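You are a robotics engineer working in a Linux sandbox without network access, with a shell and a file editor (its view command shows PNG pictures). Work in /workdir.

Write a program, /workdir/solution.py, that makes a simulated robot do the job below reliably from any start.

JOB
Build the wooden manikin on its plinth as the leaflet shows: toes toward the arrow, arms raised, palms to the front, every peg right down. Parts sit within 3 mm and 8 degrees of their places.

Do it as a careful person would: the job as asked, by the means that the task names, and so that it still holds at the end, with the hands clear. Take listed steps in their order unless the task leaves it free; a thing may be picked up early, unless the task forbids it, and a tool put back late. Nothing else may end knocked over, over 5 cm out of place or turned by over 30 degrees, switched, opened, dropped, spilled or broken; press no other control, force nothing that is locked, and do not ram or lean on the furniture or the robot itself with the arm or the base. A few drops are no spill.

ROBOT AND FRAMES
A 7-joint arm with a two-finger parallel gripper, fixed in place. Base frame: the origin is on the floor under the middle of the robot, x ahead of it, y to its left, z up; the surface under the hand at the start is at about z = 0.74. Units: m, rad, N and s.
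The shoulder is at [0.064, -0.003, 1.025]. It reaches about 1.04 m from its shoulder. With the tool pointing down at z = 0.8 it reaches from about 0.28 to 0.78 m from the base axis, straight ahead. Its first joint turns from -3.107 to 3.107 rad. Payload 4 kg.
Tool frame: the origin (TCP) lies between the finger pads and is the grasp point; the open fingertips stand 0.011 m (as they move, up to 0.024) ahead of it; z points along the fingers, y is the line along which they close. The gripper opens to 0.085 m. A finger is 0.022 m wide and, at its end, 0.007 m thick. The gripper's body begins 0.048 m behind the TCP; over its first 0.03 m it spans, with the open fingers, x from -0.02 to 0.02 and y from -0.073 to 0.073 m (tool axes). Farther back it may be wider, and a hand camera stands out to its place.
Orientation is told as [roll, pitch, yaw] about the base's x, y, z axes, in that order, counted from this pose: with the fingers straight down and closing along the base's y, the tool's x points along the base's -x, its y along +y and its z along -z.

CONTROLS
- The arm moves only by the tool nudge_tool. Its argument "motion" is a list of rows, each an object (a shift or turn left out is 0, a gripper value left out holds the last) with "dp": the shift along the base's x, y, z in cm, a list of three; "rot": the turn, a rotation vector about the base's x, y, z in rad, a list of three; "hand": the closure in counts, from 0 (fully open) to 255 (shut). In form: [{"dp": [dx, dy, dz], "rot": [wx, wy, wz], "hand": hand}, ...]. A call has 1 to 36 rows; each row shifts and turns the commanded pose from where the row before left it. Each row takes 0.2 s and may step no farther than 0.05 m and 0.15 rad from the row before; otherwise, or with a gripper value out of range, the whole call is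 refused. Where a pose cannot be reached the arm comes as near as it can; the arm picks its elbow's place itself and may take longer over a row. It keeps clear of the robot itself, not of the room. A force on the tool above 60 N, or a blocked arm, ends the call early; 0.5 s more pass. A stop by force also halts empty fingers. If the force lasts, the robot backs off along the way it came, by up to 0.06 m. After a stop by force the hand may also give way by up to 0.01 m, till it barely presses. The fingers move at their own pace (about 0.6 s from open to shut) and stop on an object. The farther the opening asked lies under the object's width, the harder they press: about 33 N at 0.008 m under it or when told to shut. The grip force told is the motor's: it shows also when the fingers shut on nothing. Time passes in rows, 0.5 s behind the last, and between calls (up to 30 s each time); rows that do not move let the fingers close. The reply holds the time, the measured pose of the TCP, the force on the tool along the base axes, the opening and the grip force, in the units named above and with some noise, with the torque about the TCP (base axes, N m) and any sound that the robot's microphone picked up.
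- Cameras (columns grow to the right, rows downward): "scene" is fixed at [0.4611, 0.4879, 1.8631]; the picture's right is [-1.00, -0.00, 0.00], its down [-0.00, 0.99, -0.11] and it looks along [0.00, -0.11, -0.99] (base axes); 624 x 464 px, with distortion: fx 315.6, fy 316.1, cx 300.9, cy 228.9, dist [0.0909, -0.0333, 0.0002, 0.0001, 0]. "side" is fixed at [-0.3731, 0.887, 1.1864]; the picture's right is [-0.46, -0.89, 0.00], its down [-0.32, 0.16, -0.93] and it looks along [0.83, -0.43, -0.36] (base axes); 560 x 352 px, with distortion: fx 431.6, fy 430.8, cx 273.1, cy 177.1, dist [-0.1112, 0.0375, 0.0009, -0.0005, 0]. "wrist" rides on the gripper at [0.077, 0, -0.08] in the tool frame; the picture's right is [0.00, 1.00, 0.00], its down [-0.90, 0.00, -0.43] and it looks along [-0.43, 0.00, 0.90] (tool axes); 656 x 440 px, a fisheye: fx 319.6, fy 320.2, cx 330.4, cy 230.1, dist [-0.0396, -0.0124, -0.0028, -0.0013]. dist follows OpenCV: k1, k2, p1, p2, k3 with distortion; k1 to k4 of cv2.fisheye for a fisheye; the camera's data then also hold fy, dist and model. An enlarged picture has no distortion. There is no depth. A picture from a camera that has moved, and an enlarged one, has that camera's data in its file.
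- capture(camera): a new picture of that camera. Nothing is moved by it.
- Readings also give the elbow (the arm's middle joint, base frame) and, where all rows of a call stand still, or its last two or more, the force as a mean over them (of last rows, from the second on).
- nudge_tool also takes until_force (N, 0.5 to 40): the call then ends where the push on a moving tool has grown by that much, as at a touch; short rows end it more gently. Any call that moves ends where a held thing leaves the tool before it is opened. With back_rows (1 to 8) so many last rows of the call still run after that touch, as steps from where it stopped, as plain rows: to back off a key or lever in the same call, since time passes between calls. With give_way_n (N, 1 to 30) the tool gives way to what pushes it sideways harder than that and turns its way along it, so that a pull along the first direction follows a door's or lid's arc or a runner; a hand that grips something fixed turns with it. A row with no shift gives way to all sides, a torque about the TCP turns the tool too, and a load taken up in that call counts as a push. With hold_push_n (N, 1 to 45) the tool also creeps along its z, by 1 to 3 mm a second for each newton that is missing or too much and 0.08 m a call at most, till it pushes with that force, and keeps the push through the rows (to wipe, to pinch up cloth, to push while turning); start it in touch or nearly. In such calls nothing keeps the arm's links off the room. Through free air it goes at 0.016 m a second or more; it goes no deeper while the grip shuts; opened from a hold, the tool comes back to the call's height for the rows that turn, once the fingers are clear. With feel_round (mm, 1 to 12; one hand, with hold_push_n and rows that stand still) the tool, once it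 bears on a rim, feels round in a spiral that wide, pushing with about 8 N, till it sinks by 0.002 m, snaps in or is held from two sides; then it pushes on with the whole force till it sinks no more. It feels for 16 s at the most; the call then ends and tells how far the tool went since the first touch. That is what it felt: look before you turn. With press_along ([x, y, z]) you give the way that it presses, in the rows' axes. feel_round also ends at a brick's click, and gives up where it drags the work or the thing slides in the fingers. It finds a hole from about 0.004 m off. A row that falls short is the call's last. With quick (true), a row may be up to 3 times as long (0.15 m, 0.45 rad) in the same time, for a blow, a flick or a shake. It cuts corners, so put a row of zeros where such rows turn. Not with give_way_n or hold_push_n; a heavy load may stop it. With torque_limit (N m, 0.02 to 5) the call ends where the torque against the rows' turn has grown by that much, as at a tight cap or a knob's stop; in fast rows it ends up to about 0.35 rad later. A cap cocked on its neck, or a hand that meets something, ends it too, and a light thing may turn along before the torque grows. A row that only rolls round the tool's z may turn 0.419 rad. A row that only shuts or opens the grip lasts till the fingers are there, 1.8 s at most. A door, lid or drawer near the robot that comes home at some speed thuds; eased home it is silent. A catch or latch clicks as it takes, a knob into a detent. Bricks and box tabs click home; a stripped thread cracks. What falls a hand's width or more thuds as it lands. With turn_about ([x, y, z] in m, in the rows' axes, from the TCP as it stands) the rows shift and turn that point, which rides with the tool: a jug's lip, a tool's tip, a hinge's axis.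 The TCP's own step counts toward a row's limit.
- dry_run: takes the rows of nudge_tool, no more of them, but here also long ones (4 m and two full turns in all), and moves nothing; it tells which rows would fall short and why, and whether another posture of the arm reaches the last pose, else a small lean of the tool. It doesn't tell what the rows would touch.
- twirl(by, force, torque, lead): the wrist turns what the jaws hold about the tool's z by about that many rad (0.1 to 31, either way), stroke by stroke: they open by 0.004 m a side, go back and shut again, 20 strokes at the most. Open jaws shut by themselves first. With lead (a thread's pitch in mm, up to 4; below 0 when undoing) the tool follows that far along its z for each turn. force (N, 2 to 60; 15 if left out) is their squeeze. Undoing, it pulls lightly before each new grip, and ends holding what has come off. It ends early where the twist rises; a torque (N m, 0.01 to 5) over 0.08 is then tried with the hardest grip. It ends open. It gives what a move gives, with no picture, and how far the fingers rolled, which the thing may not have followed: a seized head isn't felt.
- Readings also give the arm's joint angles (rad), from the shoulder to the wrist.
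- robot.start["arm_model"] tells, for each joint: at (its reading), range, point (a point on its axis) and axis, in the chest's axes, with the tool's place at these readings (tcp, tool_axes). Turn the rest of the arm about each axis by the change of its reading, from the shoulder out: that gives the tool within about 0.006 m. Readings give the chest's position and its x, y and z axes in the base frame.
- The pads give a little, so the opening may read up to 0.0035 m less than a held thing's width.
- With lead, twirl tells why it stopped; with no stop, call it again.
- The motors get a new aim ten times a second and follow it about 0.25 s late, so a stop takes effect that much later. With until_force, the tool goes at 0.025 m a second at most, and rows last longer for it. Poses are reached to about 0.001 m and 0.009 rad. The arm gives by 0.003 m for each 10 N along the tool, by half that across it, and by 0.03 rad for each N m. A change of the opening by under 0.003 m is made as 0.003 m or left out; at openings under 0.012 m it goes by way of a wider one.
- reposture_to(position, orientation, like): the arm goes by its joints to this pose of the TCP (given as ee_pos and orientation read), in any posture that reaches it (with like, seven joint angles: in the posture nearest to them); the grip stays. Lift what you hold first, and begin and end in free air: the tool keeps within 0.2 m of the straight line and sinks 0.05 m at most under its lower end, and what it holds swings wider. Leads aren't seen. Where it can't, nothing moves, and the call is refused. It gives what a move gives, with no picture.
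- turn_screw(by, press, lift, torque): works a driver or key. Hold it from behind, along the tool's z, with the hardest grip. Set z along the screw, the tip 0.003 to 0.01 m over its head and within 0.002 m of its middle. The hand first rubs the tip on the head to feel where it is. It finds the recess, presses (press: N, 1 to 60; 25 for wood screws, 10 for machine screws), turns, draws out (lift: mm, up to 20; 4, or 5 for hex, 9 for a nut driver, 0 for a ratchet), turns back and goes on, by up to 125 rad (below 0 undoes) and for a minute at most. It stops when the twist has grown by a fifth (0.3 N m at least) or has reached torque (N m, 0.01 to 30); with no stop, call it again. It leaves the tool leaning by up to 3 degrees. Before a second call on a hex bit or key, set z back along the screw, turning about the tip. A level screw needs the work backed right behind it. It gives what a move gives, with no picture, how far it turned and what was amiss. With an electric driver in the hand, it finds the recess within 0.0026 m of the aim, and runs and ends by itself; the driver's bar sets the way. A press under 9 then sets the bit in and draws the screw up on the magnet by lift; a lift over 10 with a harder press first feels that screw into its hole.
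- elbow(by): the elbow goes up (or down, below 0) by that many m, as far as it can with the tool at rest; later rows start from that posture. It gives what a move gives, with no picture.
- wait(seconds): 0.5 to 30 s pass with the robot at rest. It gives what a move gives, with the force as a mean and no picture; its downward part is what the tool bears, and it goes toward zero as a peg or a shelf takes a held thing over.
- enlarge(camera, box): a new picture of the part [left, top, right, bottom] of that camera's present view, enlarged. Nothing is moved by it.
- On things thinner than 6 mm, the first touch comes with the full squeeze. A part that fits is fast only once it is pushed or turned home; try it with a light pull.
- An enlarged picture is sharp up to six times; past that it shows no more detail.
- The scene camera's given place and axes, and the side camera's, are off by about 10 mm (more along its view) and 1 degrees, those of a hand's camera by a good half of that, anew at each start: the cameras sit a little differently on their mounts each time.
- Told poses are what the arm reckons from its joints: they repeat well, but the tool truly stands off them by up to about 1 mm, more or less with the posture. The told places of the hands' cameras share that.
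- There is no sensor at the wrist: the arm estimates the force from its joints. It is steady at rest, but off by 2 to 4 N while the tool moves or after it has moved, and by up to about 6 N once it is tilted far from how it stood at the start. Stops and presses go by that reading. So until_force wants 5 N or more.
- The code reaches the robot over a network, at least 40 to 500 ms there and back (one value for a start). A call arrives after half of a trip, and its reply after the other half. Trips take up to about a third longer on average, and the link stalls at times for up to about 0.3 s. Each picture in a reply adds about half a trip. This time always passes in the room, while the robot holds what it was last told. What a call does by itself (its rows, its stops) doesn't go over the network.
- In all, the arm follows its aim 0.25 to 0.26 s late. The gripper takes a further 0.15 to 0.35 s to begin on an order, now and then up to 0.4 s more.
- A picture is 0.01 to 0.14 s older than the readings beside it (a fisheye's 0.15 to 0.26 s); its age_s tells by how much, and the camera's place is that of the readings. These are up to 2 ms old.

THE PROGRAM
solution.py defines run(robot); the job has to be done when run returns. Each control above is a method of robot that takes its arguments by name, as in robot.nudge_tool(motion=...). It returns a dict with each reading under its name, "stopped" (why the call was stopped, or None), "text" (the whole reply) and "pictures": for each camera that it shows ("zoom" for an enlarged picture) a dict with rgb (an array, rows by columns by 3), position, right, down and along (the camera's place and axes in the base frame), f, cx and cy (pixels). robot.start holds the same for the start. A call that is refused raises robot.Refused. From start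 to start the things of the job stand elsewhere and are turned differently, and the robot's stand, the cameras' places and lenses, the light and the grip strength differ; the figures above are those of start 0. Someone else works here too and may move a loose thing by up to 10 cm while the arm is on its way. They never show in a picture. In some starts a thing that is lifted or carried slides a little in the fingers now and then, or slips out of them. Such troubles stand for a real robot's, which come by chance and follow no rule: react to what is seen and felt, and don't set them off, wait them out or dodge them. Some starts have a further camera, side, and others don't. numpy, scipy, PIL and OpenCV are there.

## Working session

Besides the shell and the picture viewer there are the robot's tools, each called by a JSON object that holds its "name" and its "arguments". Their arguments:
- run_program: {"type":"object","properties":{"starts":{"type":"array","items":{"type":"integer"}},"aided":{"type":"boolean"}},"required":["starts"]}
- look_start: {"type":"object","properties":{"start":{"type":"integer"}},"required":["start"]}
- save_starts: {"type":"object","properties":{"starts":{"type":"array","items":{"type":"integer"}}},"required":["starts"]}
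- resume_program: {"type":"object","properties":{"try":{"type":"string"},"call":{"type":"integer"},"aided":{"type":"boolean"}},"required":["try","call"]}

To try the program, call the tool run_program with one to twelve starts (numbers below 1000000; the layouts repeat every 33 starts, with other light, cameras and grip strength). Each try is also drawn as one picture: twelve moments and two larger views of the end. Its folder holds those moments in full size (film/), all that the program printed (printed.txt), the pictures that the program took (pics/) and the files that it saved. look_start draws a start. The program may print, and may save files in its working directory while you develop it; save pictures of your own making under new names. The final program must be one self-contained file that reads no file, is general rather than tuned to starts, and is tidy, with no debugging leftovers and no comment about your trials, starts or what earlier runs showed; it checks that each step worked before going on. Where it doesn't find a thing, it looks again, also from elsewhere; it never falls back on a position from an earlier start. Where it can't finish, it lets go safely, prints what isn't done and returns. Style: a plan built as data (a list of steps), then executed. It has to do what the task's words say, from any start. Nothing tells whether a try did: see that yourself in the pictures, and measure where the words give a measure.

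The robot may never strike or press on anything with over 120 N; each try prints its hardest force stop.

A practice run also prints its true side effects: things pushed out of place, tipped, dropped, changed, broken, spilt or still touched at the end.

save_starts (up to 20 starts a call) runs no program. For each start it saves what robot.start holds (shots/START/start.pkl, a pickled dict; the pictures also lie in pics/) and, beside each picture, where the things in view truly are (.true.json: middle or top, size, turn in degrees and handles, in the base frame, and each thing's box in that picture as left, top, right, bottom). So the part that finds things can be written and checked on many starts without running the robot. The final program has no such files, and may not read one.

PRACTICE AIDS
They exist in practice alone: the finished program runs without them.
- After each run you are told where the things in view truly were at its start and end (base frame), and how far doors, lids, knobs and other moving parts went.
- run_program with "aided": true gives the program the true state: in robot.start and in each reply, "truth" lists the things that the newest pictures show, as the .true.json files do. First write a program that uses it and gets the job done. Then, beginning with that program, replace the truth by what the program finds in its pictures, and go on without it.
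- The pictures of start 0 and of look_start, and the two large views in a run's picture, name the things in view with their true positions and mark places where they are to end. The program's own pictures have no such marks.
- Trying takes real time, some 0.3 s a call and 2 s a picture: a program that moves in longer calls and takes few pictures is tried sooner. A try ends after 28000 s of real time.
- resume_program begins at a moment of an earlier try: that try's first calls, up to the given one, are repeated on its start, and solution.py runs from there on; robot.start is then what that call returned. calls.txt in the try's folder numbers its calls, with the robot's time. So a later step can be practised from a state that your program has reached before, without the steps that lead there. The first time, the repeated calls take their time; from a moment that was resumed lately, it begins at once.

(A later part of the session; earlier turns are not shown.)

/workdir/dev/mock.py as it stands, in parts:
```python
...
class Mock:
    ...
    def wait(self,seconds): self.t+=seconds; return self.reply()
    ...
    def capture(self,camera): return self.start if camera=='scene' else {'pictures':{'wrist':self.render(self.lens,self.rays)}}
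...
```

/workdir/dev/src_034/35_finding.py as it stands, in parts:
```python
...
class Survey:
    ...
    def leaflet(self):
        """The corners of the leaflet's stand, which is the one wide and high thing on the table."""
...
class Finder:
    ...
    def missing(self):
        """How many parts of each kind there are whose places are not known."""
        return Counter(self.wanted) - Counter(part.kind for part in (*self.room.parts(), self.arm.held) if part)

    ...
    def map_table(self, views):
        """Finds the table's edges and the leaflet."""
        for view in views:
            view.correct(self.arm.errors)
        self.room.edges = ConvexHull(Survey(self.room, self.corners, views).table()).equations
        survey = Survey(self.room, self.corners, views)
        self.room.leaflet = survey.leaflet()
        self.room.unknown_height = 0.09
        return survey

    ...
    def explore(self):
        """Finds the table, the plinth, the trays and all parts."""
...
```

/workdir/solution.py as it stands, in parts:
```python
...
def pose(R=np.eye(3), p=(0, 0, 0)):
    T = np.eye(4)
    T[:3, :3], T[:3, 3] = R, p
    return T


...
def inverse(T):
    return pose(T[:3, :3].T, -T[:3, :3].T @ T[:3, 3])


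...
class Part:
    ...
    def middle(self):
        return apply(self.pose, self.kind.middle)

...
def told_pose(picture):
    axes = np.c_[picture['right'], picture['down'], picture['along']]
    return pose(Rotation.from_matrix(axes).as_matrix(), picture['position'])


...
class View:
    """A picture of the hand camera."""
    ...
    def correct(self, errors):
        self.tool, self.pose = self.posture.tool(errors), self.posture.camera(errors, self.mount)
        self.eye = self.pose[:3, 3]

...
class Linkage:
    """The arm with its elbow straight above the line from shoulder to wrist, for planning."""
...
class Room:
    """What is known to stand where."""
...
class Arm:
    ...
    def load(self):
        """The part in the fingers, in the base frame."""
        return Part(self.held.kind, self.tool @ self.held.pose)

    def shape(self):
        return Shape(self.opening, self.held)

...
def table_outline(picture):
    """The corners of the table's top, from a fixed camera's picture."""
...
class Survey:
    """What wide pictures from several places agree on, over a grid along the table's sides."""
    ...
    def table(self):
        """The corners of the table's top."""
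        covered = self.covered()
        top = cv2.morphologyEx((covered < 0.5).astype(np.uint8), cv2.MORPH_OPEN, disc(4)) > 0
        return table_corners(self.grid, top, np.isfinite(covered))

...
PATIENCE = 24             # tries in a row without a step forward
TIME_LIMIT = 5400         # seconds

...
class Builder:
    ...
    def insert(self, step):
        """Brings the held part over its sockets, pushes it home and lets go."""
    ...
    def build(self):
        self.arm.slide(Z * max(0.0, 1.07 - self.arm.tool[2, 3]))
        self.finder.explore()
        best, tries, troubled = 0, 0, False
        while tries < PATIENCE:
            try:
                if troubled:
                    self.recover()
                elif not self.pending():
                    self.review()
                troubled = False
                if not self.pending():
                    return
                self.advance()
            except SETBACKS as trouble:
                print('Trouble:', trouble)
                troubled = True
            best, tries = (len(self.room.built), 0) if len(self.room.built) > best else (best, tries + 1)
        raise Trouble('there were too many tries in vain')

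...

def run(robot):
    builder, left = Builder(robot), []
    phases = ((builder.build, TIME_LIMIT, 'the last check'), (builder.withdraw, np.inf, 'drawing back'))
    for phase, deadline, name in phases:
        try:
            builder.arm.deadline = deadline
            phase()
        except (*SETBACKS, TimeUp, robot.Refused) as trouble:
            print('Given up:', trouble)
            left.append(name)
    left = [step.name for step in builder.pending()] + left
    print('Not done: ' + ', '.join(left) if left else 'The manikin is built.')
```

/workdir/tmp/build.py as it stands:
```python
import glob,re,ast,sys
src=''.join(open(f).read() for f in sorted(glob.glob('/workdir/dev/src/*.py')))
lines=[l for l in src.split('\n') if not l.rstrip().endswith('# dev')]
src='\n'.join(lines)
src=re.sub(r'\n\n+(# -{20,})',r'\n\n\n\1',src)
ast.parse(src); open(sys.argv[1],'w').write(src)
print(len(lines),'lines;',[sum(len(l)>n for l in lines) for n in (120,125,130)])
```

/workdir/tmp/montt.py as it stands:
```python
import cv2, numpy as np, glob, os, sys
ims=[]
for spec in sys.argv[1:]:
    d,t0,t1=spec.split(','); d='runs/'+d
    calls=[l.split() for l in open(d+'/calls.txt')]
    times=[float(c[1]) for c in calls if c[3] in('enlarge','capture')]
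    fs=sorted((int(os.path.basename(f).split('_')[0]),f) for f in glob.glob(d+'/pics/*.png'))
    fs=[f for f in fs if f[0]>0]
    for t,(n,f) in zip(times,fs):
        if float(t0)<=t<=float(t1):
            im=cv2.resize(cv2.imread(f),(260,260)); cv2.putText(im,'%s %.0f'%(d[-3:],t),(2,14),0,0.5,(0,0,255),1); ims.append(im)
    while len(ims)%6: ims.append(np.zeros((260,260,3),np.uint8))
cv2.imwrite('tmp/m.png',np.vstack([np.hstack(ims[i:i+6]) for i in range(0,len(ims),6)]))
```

View /workdir/tmp/m336.png

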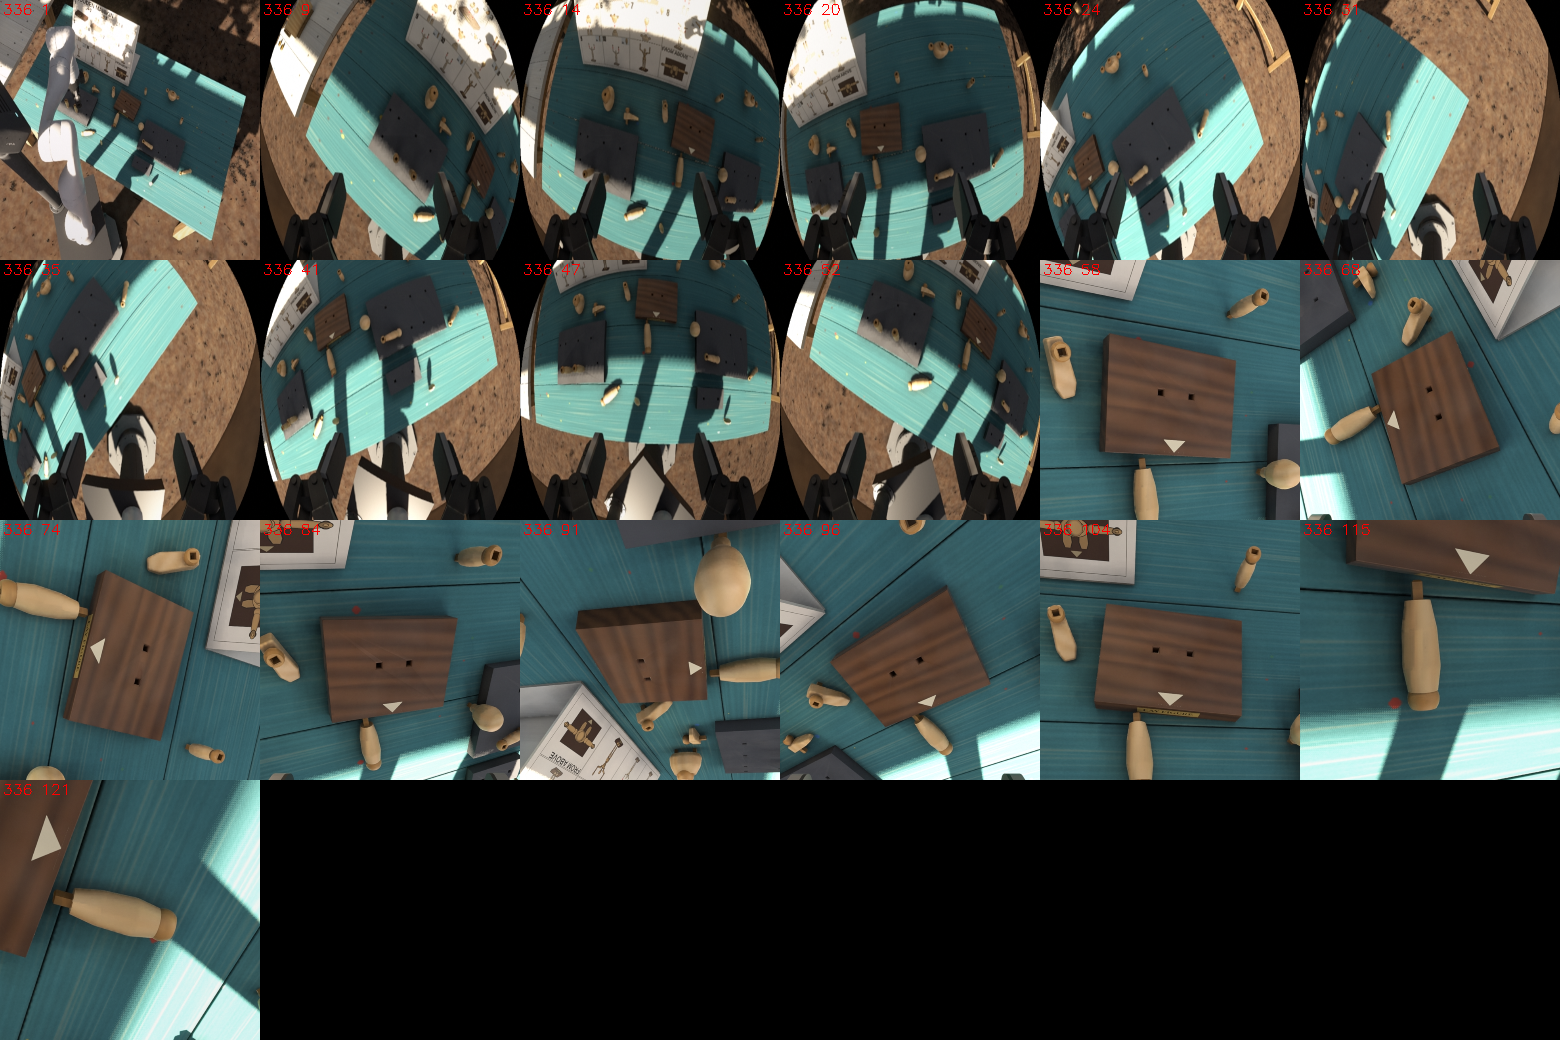

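```bash
cd /workdir; grep -n "    def table" -A14 solution.py; cat > tmp/owide.py <<'E'
import sys, json, glob, os, pickle, numpy as np, cv2
from multiprocessing import Pool
sys.path.insert(0,'.')
from solution import *
cv2.setNumThreads(1)
def pic(f):
    p=json.load(open(f[:-4]+'.json')); p['rgb']=cv2.imread(f)[...,::-1].copy(); return p
st=pickle.load(open(sorted(glob.glob('shots/*/start.pkl'))[0],'rb'))
mount=inverse(pose(np.array([[-1,0,0],[0,1,0],[0,0,-1.]]),np.array(st['ee_pos'])))@told_pose(st['pictures']['wrist'])
def view(f):
    p=pic(f); v=View.__new__(View); v.lens={k:x for k,x in p.items() if k!='rgb'}; v.rgb=cv2.GaussianBlur(p['rgb'],(0,0),1.0)
    v.size=np.array(v.rgb.shape[1::-1]); v.opening=0.085; v.hiding=[]; v.pose=told_pose(p); v.eye=v.pose[:3,3]; v.tool=v.pose@inverse(mount); v.wood=None
    return v
size=lambda c: np.sort(np.linalg.norm(c[1:3]-c[:2],axis=1)).round(2).tolist()
def one(d):
  try:
    fs=sorted((int(os.path.basename(f).split('_')[0]),f) for f in glob.glob(d+'/pics/*.png')); fs=[f for n,f in fs if n>0]
    corners=table_outline(pic(fs[0])); vs=[]
    for f in fs[1:]:
        if 'wrist' not in f: break
        vs.append(view(f))
    room=Room(Linkage(st))
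    a=Survey(room,corners,vs).table(); room.edges=ConvexHull(a).equations
    b=Survey(room,2*corners-corners.mean(0),vs).table()
    return f'{d} {len(vs)} scene {size(corners)} usual {size(a)} wide {size(b)} shift {np.linalg.norm(a.mean(0)-b.mean(0)):.3f}'
  except Exception as e: return f'{d} {e!r}'
with Pool(os.cpu_count()) as p:
    for l in p.imap(one,sorted(glob.glob('runs/034_*'))+sorted(glob.glob('runs/031_*'))+sorted(glob.glob('runs/02[5-9]_*'))[:14]): print(l,flush=True)
E
nproc; OMP_NUM_THREADS=1 timeout 70 python3 tmp/owide.py; for s in 333 348; do ls -l --time-style=full-iso -tr runs/034_start$s/pics | sed -n '2p;$p'; done
```

```text
1261:    def table(self):
1262-        """The corners of the table's top."""
1263-        covered = self.covered()
1264-        top = cv2.morphologyEx((covered < 0.5).astype(np.uint8), cv2.MORPH_OPEN, disc(4)) > 0
1265-        return table_corners(self.grid, top, np.isfinite(covered))
1266-
1267-    def rectangle(self, filled, size, angles, open_back=False):
1268-        """The pose of the rectangle that is best filled and has an empty border, and how well."""
1269-        best = (-np.inf, None)
1270-        inner = np.round(np.array(size) / self.CELL / 2).astype(int) * 2 + 1
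1271-        stencil = np.full(inner[::-1] + 10, -1.0, np.float32)
1272-        stencil[5:-5, 5:-5] = 1
1273-        if open_back:
1274-            stencil[:, -5:] = 0
1275-        stencil = np.where(stencil > 0, 1 / (stencil > 0).sum(), stencil / (stencil < 0).sum())
2
runs/034_start333 9 scene [0.64, 1.32] usual [0.68, 1.32] wide [0.72, 1.32] shift 0.020
runs/034_start336 9 scene [0.69, 0.83] usual [0.72, 0.88] wide [0.72, 1.29] shift 0.206
runs/034_start339 9 scene [0.7, 1.24] usual [0.72, 1.32] wide [0.72, 1.35] shift 0.017
runs/034_start342 9 scene [0.7, 1.28] usual [0.72, 1.33] wide [0.72, 1.34] shift 0.004
runs/034_start345 9 scene [0.71, 1.3] usual [0.72, 1.34] wide [0.72, 1.34] shift 0.000
runs/034_start348 9 scene [0.69, 1.29] usual [0.72, 1.32] wide [0.72, 1.32] shift 0.000
runs/034_start351 9 scene [0.72, 1.31] usual [0.69, 1.3] wide [0.69, 1.3] shift 0.000
runs/034_start354 9 scene [0.69, 1.24] usual [0.7, 1.29] wide [0.7, 1.31] shift 0.012
runs/034_start357 9 scene [0.7, 1.29] usual [0.72, 1.31] wide [0.72, 1.31] shift 0.000
runs/034_start360 9 scene [0.69, 1.27] usual [0.69, 1.3] wide [0.69, 1.3] shift 0.000
runs/031_start299 9 scene [0.7, 1.32] usual [0.72, 1.31] wide [0.72, 1.31] shift 0.000
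runs/031_start301 9 scene [0.68, 1.27] usual [0.69, 1.28] wide [0.69, 1.28] shift 0.000
runs/031_start302 9 scene [0.69, 1.29] usual [0.7, 1.3] wide [0.7, 1.3] shift 0.000
runs/031_start305 9 scene [0.7, 1.3] usual [0.7, 1.28] wide [0.7, 1.28] shift 0.000
runs/031_start306 9 scene [0.68, 1.14] usual [0.7, 1.18] wide [0.7, 1.3] shift 0.063
runs/031_start308 9 scene [0.72, 1.31] usual [0.7, 1.3] wide [0.7, 1.3] shift 0.000
runs/031_start310 9 scene [0.7, 1.28] usual [0.71, 1.3] wide [0.71, 1.3] shift 0.000
runs/031_start313 9 scene [0.71, 1.31] usual [0.72, 1.32] wide [0.72, 1.32] shift 0.000
runs/031_start316 9 scene [0.58, 1.26] usual [0.61, 1.29] wide [0.7, 1.31] shift 0.044
runs/031_start322 9 scene [0.71, 1.29] usual [0.72, 1.32] wide [0.72, 1.32] shift 0.000
runs/025_start153 8 scene [0.66, 1.06] usual [0.7, 1.11] wide [0.72, 1.34] shift 0.111
runs/025_start154 8 scene [0.69, 1.16] usual [0.7, 1.21] wide [0.7, 1.31] shift 0.049
runs/025_start155 8 scene [0.68, 1.04] usual [0.71, 1.1] wide [0.72, 1.34] shift 0.119
runs/025_start157 8 scene [0.7, 0.86] usual [0.71, 0.9] wide [0.7, 1.31] shift 0.206
runs/025_start158 8 scene [0.71, 0.94] usual [0.71, 0.99] wide [0.71, 1.32] shift 0.166
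runs/025_start159 8 scene [0.7, 0.97] usual [0.7, 1.01] wide [0.7, 1.3] shift 0.142
runs/025_start160 8 scene [0.68, 1.12] usual [0.72, 1.17] wide [0.72, 1.31] shift 0.071
runs/025_start161 8 scene [0.7, 0.78] usual [0.7, 0.81] wide [0.7, 1.21] shift 0.197
runs/025_start162 8 scene [0.68, 0.89] usual [0.7, 0.94] wide [0.7, 1.31] shift 0.186
runs/025_start163 8 scene [0.72, 0.9] usual [0.68, 0.96] wide [0.66, 1.32] shift 0.185
runs/026_start165 8 scene [0.69, 1.14] usual [0.7, 1.18] wide [0.7, 1.31] shift 0.061
runs/026_start166 8 scene [0.7, 0.95] usual [0.7, 0.99] wide [0.7, 1.3] shift 0.158
runs/026_start171 8 scene [0.7, 0.94] usual [0.7, 0.99] wide [0.7, 1.31] shift 0.160
runs/026_start177 8 scene [0.69, 1.2] usual [0.7, 1.25] wide [0.7, 1.31] shift 0.031
-rw-r--r-- 1 agent agent 691165 1970-01-01 00:00:00.000000000 +0000 966_zoom.png
-rw-r--r-- 1 agent agent    273 1970-01-01 00:00:00.000000000 +0000 000_scene.json
-rw-r--r-- 1 agent agent 671531 1970-01-01 00:00:00.000000000 +0000 998_zoom.png
-rw-r--r-- 1 agent agent    276 1970-01-01 00:00:00.000000000 +0000 000_scene.json
```

```bash
cd /workdir; python3 - <<'E'
f='dev/src/35_finding.py'; s=open(f).read()
old='''        """Finds the table's edges and the leaflet."""
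        for view in views:
            view.correct(self.arm.errors)
'''
new='''        """Finds the table's edges, also where the arm hid them from the fixed camera, and the leaflet."""
        for view in views:
            view.correct(self.arm.errors)
        whole = Survey(self.room, 2 * self.corners - self.corners.mean(0), views).table()
        if ConvexHull(whole).volume > 1.15 * ConvexHull(self.corners).volume:
            self.corners = whole
'''
assert s.count(old)==1; open(f,'w').write(s.replace(old,new))
E
cd tmp; python3 build.py ../dev/final_035.py; python3 lint.py ../dev/final_035.py; cd ..; diff dev/final_034.py dev/final_035.py
python3 - <<'E'
s=open('dev/final_035.py').read()
assert s.count('TIME_LIMIT = 5400')==1 and s.count('        self.finder.explore()\n')==1
s=s.replace('TIME_LIMIT = 5400','TIME_LIMIT = 620').replace('        self.finder.explore()\n','''        self.finder.explore()
        print('corners', self.finder.corners.round(2).tolist(), 'surveys', self.finder.surveys, 'missing', [k.name for k in self.finder.missing()])
        print([(p.kind.name, p.middle.round(3).tolist()) for p in self.room.loose + self.room.trays])
''')
open('solution.py','w').write(s)
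E
python3 -m py_compile solution.py; grep -n "def covered(self, height" -A8 solution.py
```

```text
2375 lines; [0, 0, 0]
unused {'__post_init__', '__init__', '_'}
undefined set()
['        light = sign * np.log([sample(view.rgb, view.pixels(spots))[:, 2] + 10 for view in views])']
1511c1511
<         """Finds the table's edges and the leaflet."""
---
>         """Finds the table's edges, also where the arm hid them from the fixed camera, and the leaflet."""
1513a1514,1516
>         whole = Survey(self.room, 2 * self.corners - self.corners.mean(0), views).table()
>         if ConvexHull(whole).volume > 1.15 * ConvexHull(self.corners).volume:
>             self.corners = whole
1256:    def covered(self, height=0.0, paling=0.06):
1257-        """For each cell, 0 if a view sees the bare table through it at a height, 1 if none does, else nan."""
1258-        maps = [table_map(view.rgb, paling) for view in self.views]
1259-        return 1 - np.fmax.reduce(self.looks(self.grid + Z * height, maps))
1260-
1261-    def table(self):
1262-        """The corners of the table's top."""
1263-        covered = self.covered()
1264-        top = cv2.morphologyEx((covered < 0.5).astype(np.uint8), cv2.MORPH_OPEN, disc(4)) > 0
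```

{"name": "resume_program", "arguments": {"try": "034_start336", "call": 0, "aided": false}}

```text
refused: call: 1 to 2808 in that try
```

```bash
cd /workdir; cp solution.py tmp/test_035.py; cp dev/final_034.py solution.py; ls -d runs/* | tail -2
```

```text
runs/034_start357
runs/034_start360
```

```bash
cd /workdir; head -3 runs/034_start336/calls.txt; grep -n "robot.start\|start\[" solution.py; grep -n "start" dev/devhead.py | head; cp tmp/test_035.py solution.py; python3 - <<'E'
import pickle,glob,numpy as np
s=open('solution.py').read()
old='def run(robot):\n'
assert s.count(old)==1
s=s.replace(old,old+'''    print(sorted(robot.start), sorted(robot.start.get('pictures', {})))
    if 'wrist' not in robot.start.get('pictures', {}):
        robot.wait(seconds=0.6)
        robot.start.update({**robot.capture(camera='wrist'), **{k: v for k, v in robot.start.items() if k == 'arm_model'}})
''')
open('solution.py','w').write(s)
E
python3 -m py_compile solution.py
```

```text
1 1.1 s nudge_tool
2 1.4 s capture
3 6.3 s nudge_tool
803:        model = start['arm_model']
805:        self.shoulder = np.array(start['chest position']) + (joints[0, 0], joints[0, 1], joints[1, 2])
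944:        self.note(robot.start)
948:        self.posture = Posture(reply, self.robot.start['arm_model'])
1117:        self.lens = robot.start['pictures']['wrist']
2090:        self.room = Room(Linkage(robot.start))
```

{"name": "resume_program", "arguments": {"try": "034_start336", "call": 1, "aided": false}}

```text
start 336: the program ran to its end; ended at 680 s after 332 calls; force stops 0; side effects: none; picture: runs/035_start336/film.png
truly, at the start (base frame, m): weighted plinth middle [0.457, 0.452, 0.75], turned -49.0 degrees; manikin hips middle [0.253, 0.674, 0.77], turned -130.0 degrees; manikin chest middle [0.726, 0.39, 0.775], turned -52.0 degrees; manikin head middle [0.491, 0.312, 0.771], turned 12.0 degrees; manikin foot middle [0.397, 0.544, 0.754], turned -26.0 degrees; manikin shin middle [0.11, 0.563, 0.784], turned -44.0 degrees; manikin thigh middle [0.369, 0.408, 0.751], turned -40.0 degrees; manikin upper arm middle [0.497, 0.223, 0.766], turned 134.0 degrees; manikin forearm middle [0.583, 0.469, 0.769], turned 124.0 degrees; manikin hand middle [0.451, 0.059, 0.764], turned 155.0 degrees; manikin foot middle [0.296, 0.596, 0.749], turned -39.0 degrees; manikin shin middle [0.153, 0.522, 0.784], turned -44.0 degrees; manikin thigh middle [0.187, 0.401, 0.752], turned -104.0 degrees; manikin upper arm middle [0.659, 0.041, 0.747], turned 168.0 degrees; manikin forearm middle [0.728, 0.258, 0.769], turned 49.0 degrees; manikin hand middle [0.246, 0.327, 0.764], turned -85.0 degrees
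truly, at the end (base frame, m): weighted plinth middle [0.457, 0.452, 0.75], turned -49.0 degrees; manikin hips middle [0.253, 0.674, 0.77], turned -130.0 degrees; manikin chest middle [0.718, 0.471, 0.756], turned -62.0 degrees; manikin head middle [0.491, 0.312, 0.771], turned 12.0 degrees; manikin foot middle [0.44, 0.46, 0.767], turned -49.0 degrees; manikin shin middle [0.11, 0.563, 0.784], turned -44.0 degrees; manikin thigh middle [0.369, 0.408, 0.751], turned -40.0 degrees; manikin upper arm middle [0.497, 0.223, 0.766], turned 134.0 degrees; manikin forearm middle [0.583, 0.469, 0.769], turned 124.0 degrees; manikin hand middle [0.451, 0.059, 0.764], turned 155.0 degrees; manikin foot middle [0.541, -0.014, 0.754], turned 44.0 degrees; manikin shin middle [0.153, 0.522, 0.784], turned -44.0 degrees; manikin thigh middle [0.187, 0.401, 0.752], turned -104.0 degrees; manikin upper arm middle [0.659, 0.041, 0.747], turned 168.0 degrees; manikin forearm middle [0.728, 0.258, 0.769], turned 49.0 degrees; manikin hand middle [0.246, 0.327, 0.764], turned -85.0 degrees
['arm_model', 'chest axes', 'chest position', 'ee_pos', 'elbow', 'grasp_force', 'joint angles', "joints allow a turn about the tool's z of", 'opening', 'orientation', 'pictures', 'stopped', 't', 'text', 'torque', 'wrist_force'] []
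corners [[-0.24, 0.67], [0.27, 1.17], [1.18, 0.25], [0.68, -0.26]] surveys 1 missing []
[('thigh', [0.369, 0.408, 0.751]), ('thigh', [0.186, 0.401, 0.752]), ('shin', [0.153, 0.522, 0.784]), ('hips', [0.252, 0.673, 0.769]), ('foot', [0.296, 0.596, 0.749]), ('foot', [0.396, 0.544, 0.754]), ('head', [0.49, 0.312, 0.771]), ('upper arm', [0.497, 0.223, 0.766]), ('upper arm', [0.659, 0.041, 0.747]), ('forearm', [0.728, 0.258, 0.768]), ('chest', [0.726, 0.39, 0.774]), ('forearm', [0.583, 0.469, 0.768]), ('hand', [0.246, 0.326, 0.764]), ('shin', [0.11, 0.564, 0.784]), ('hand', [0.451, 0.06, 0.764]), ('short tray', [0.159, 0.573, 0.748]), ('small tray', [0.435, 0.152, 0.748]), ('long tray', [0.575, 0.202, 0.748])]
Given up: the time is up
Not done: left foot, right shin, left shin, right thigh, left thigh, hips, chest, head, right upper arm, left upper arm, right forearm, left forearm, right hand, left hand, the last check
```

```bash
cd /workdir; cp solution.py tmp/test_035.py; cp dev/final_034.py solution.py; ls -d runs/* | tail -2
```

```text
runs/034_start360
runs/035_start336
```

View /workdir/runs/035_start336/film.png

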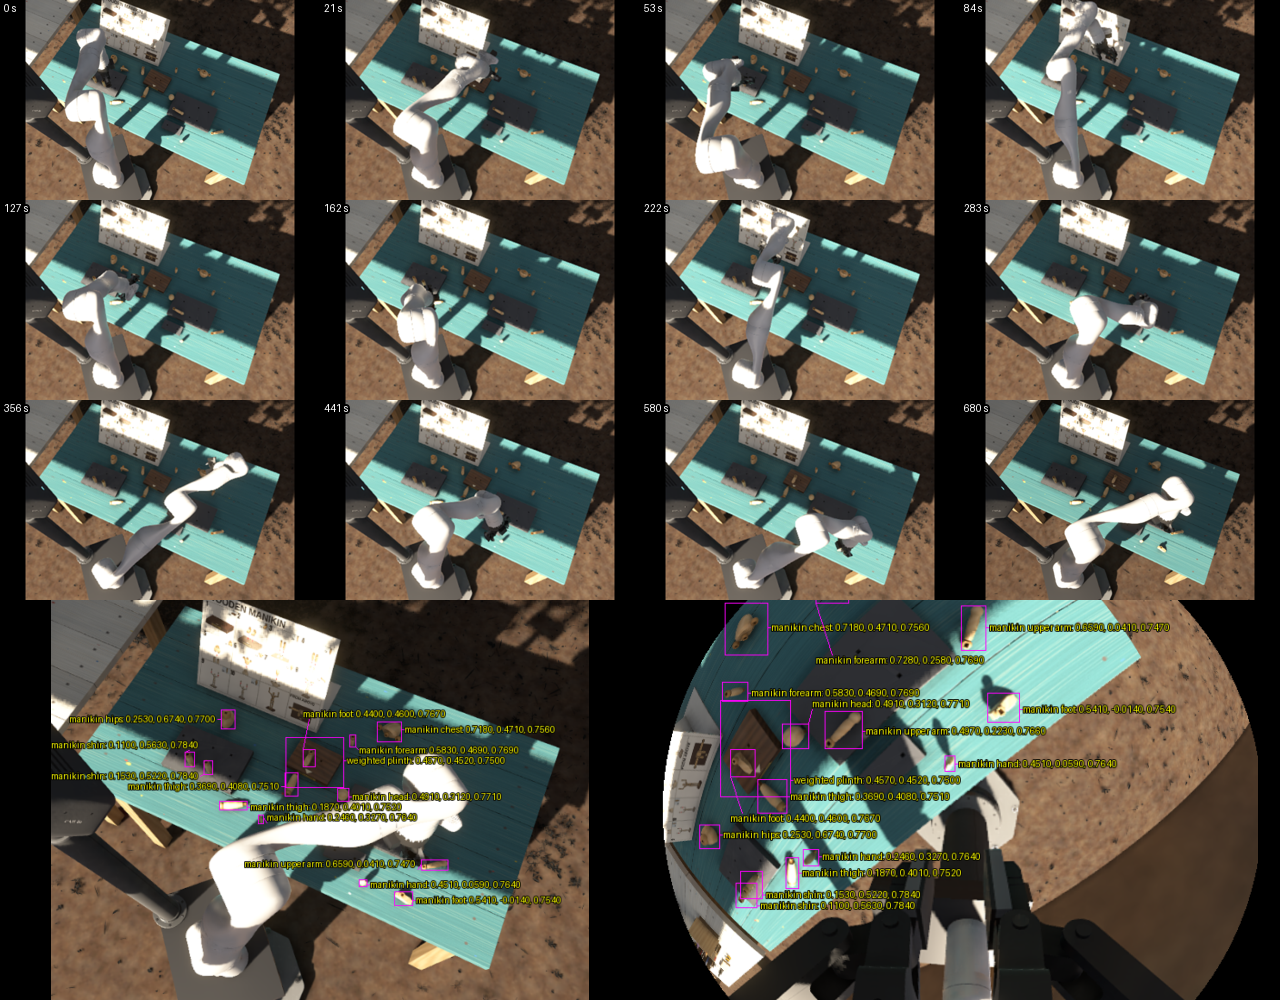

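```bash
cd /workdir; ls runs/035_start336/film; python3 - <<'E'
import cv2,glob,numpy as np,json
import sys; sys.path.insert(0,'.')
from solution import project, apply, inverse, told_pose
import os
d='runs/035_start336'
calls=[l.split() for l in open(d+'/calls.txt')]
T={int(c[0]):float(c[1]) for c in calls}
times=[float(c[1]) for c in calls if c[3] in('enlarge','capture')]
fs=sorted((int(os.path.basename(f).split('_')[0]),f) for f in glob.glob(d+'/pics/*.png')); fs=[f for n,f in fs if n>0]
print(len(times),len(fs))
ims=[]
for f in sorted(glob.glob(d+'/film/*'))[:14]:
    im=cv2.imread(f)
    if im is None: continue
    im=cv2.resize(im,(520,387)); cv2.putText(im,os.path.basename(f),(4,380),0,0.6,(0,0,255),2); ims.append(im)
while len(ims)%3: ims.append(np.zeros_like(ims[0]))
cv2.imwrite('tmp/f.png',np.vstack([np.hstack(ims[i:i+3]) for i in range(0,len(ims),3)]))
E
```

```text
00_0s.png
01_21s.png
02_53s.png
03_84s.png
04_127s.png
05_162s.png
06_222s.png
07_283s.png
08_356s.png
09_441s.png
10_580s.png
11_680s.png
90 90
```

View /workdir/tmp/f.png

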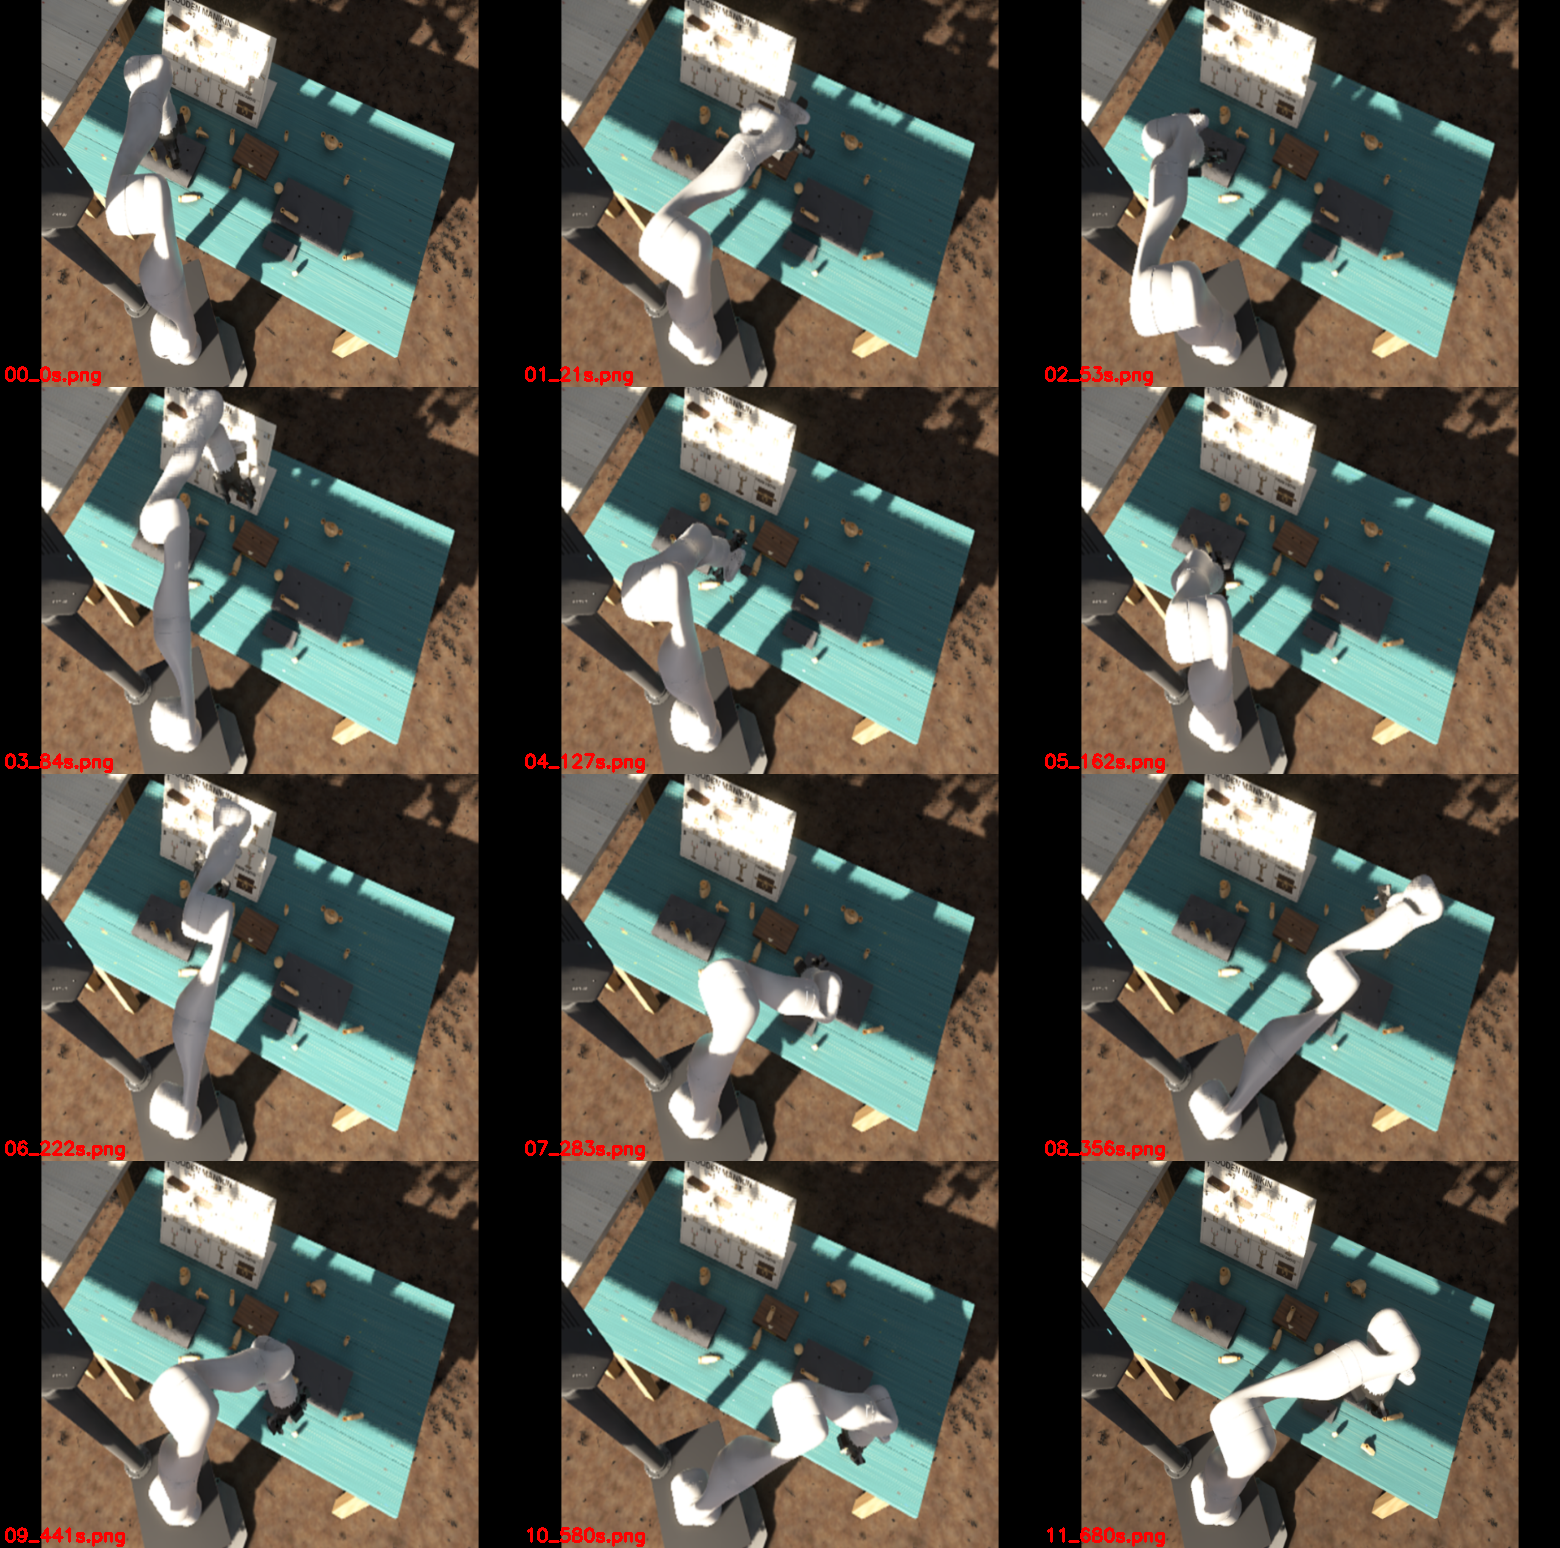

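```bash
cd /workdir; cp dev/final_035.py solution.py; python3 -m py_compile solution.py && python3 -c "import solution; print(solution.TIME_LIMIT, len(solution.PLAN))"; diff dev/final_034.py solution.py; grep -c "# dev\|open(" solution.py; python3 tmp/montt.py 035_start336,340,400 034_start360,2330,2520 && cp tmp/m.png tmp/m2.png
```

```text
5400 15
1511c1511
<         """Finds the table's edges and the leaflet."""
---
>         """Finds the table's edges, also where the arm hid them from the fixed camera, and the leaflet."""
1513a1514,1516
>         whole = Survey(self.room, 2 * self.corners - self.corners.mean(0), views).table()
>         if ConvexHull(whole).volume > 1.15 * ConvexHull(self.corners).volume:
>             self.corners = whole
0
```

View /workdir/tmp/m2.png

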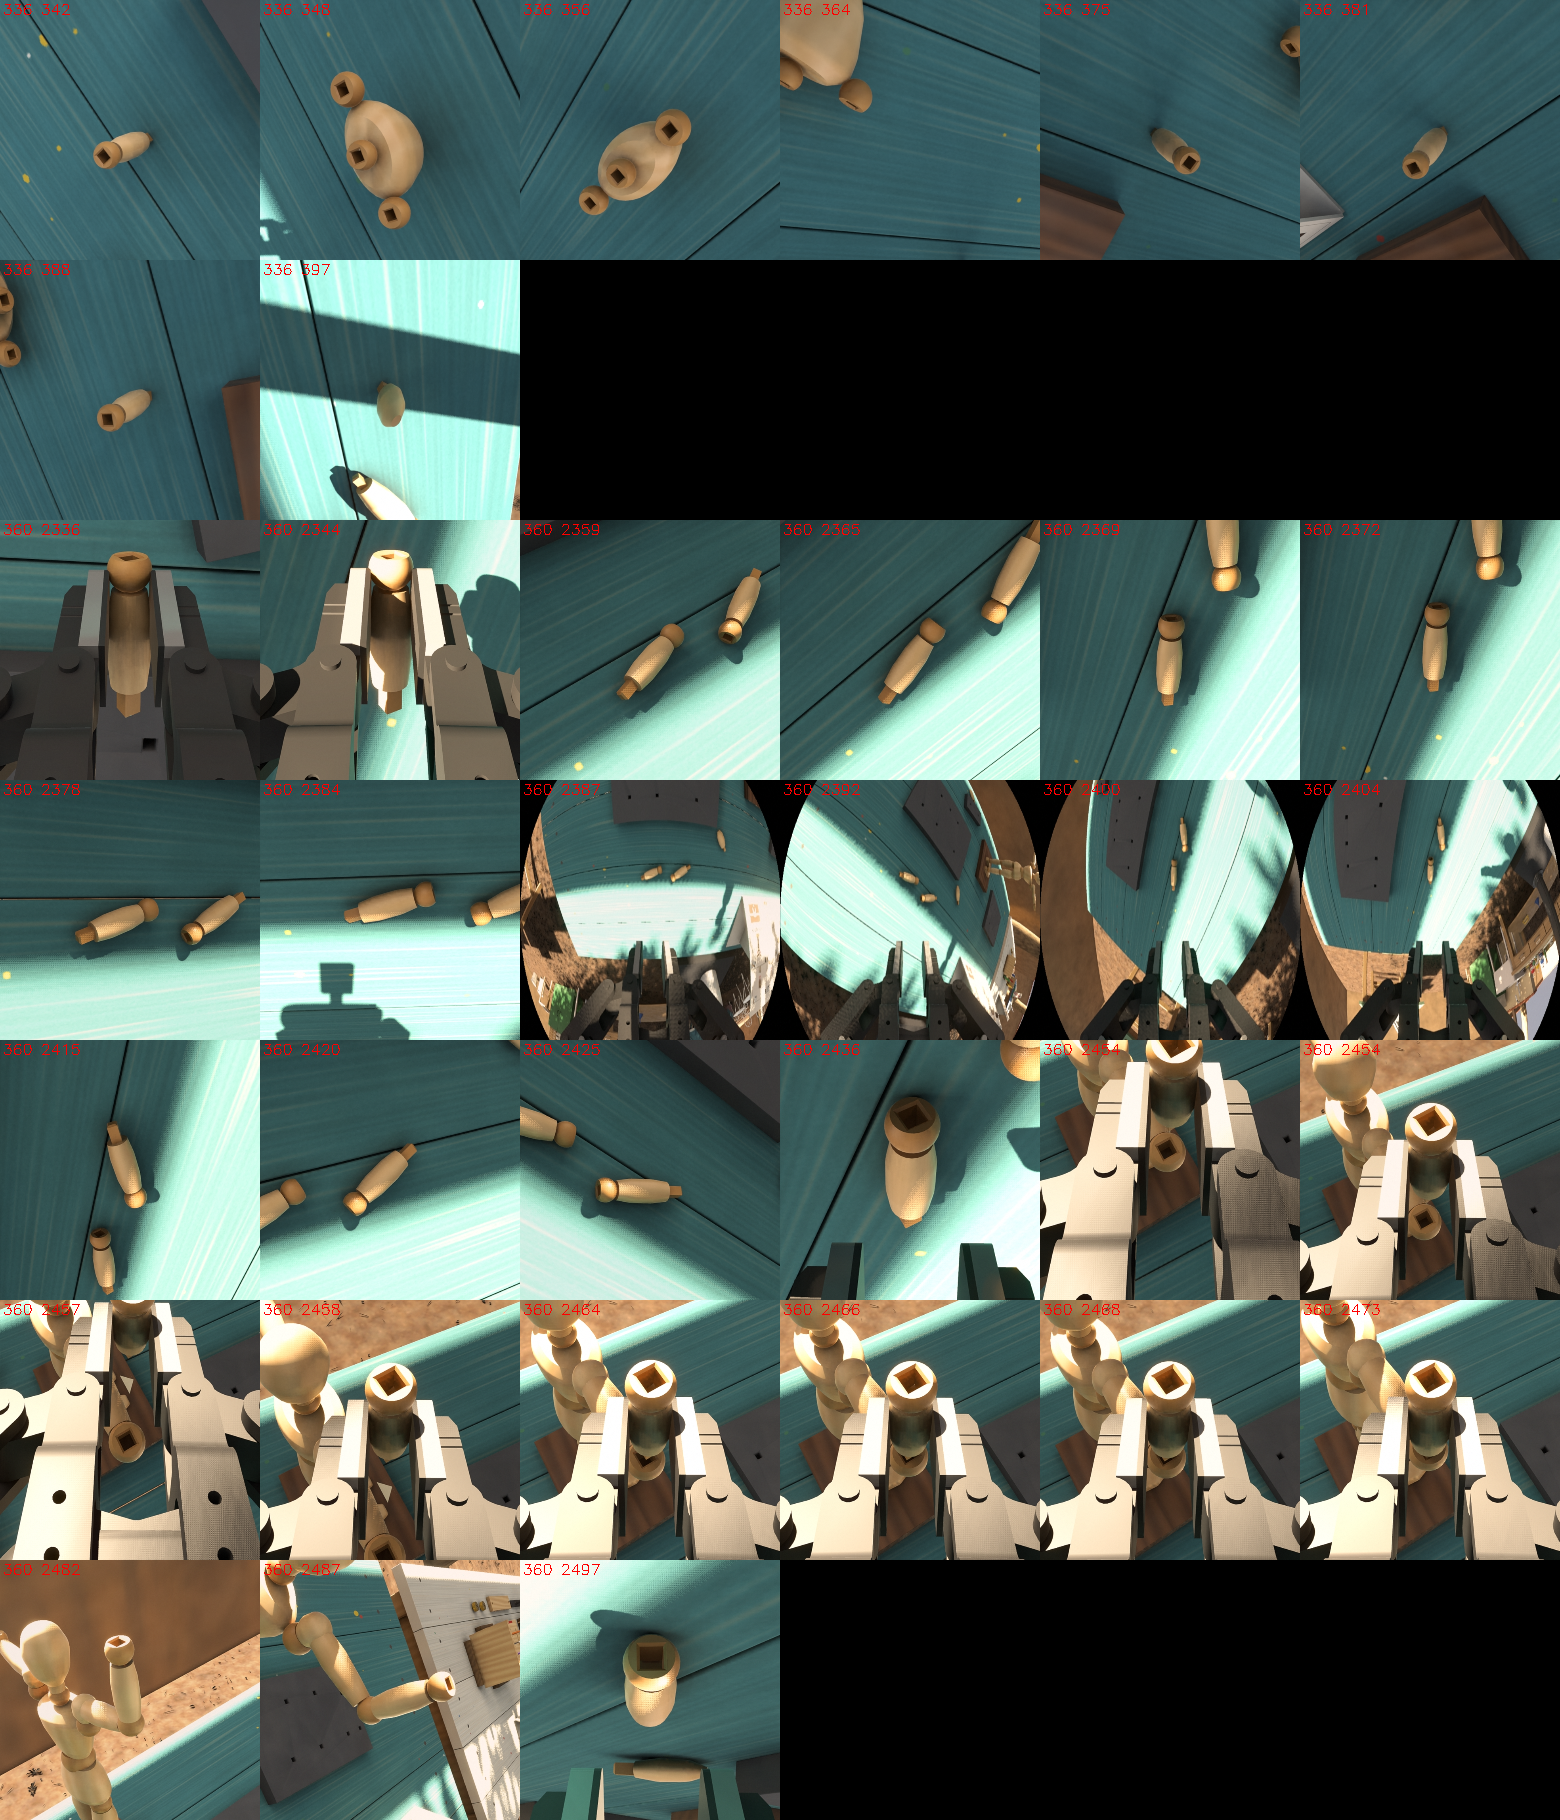

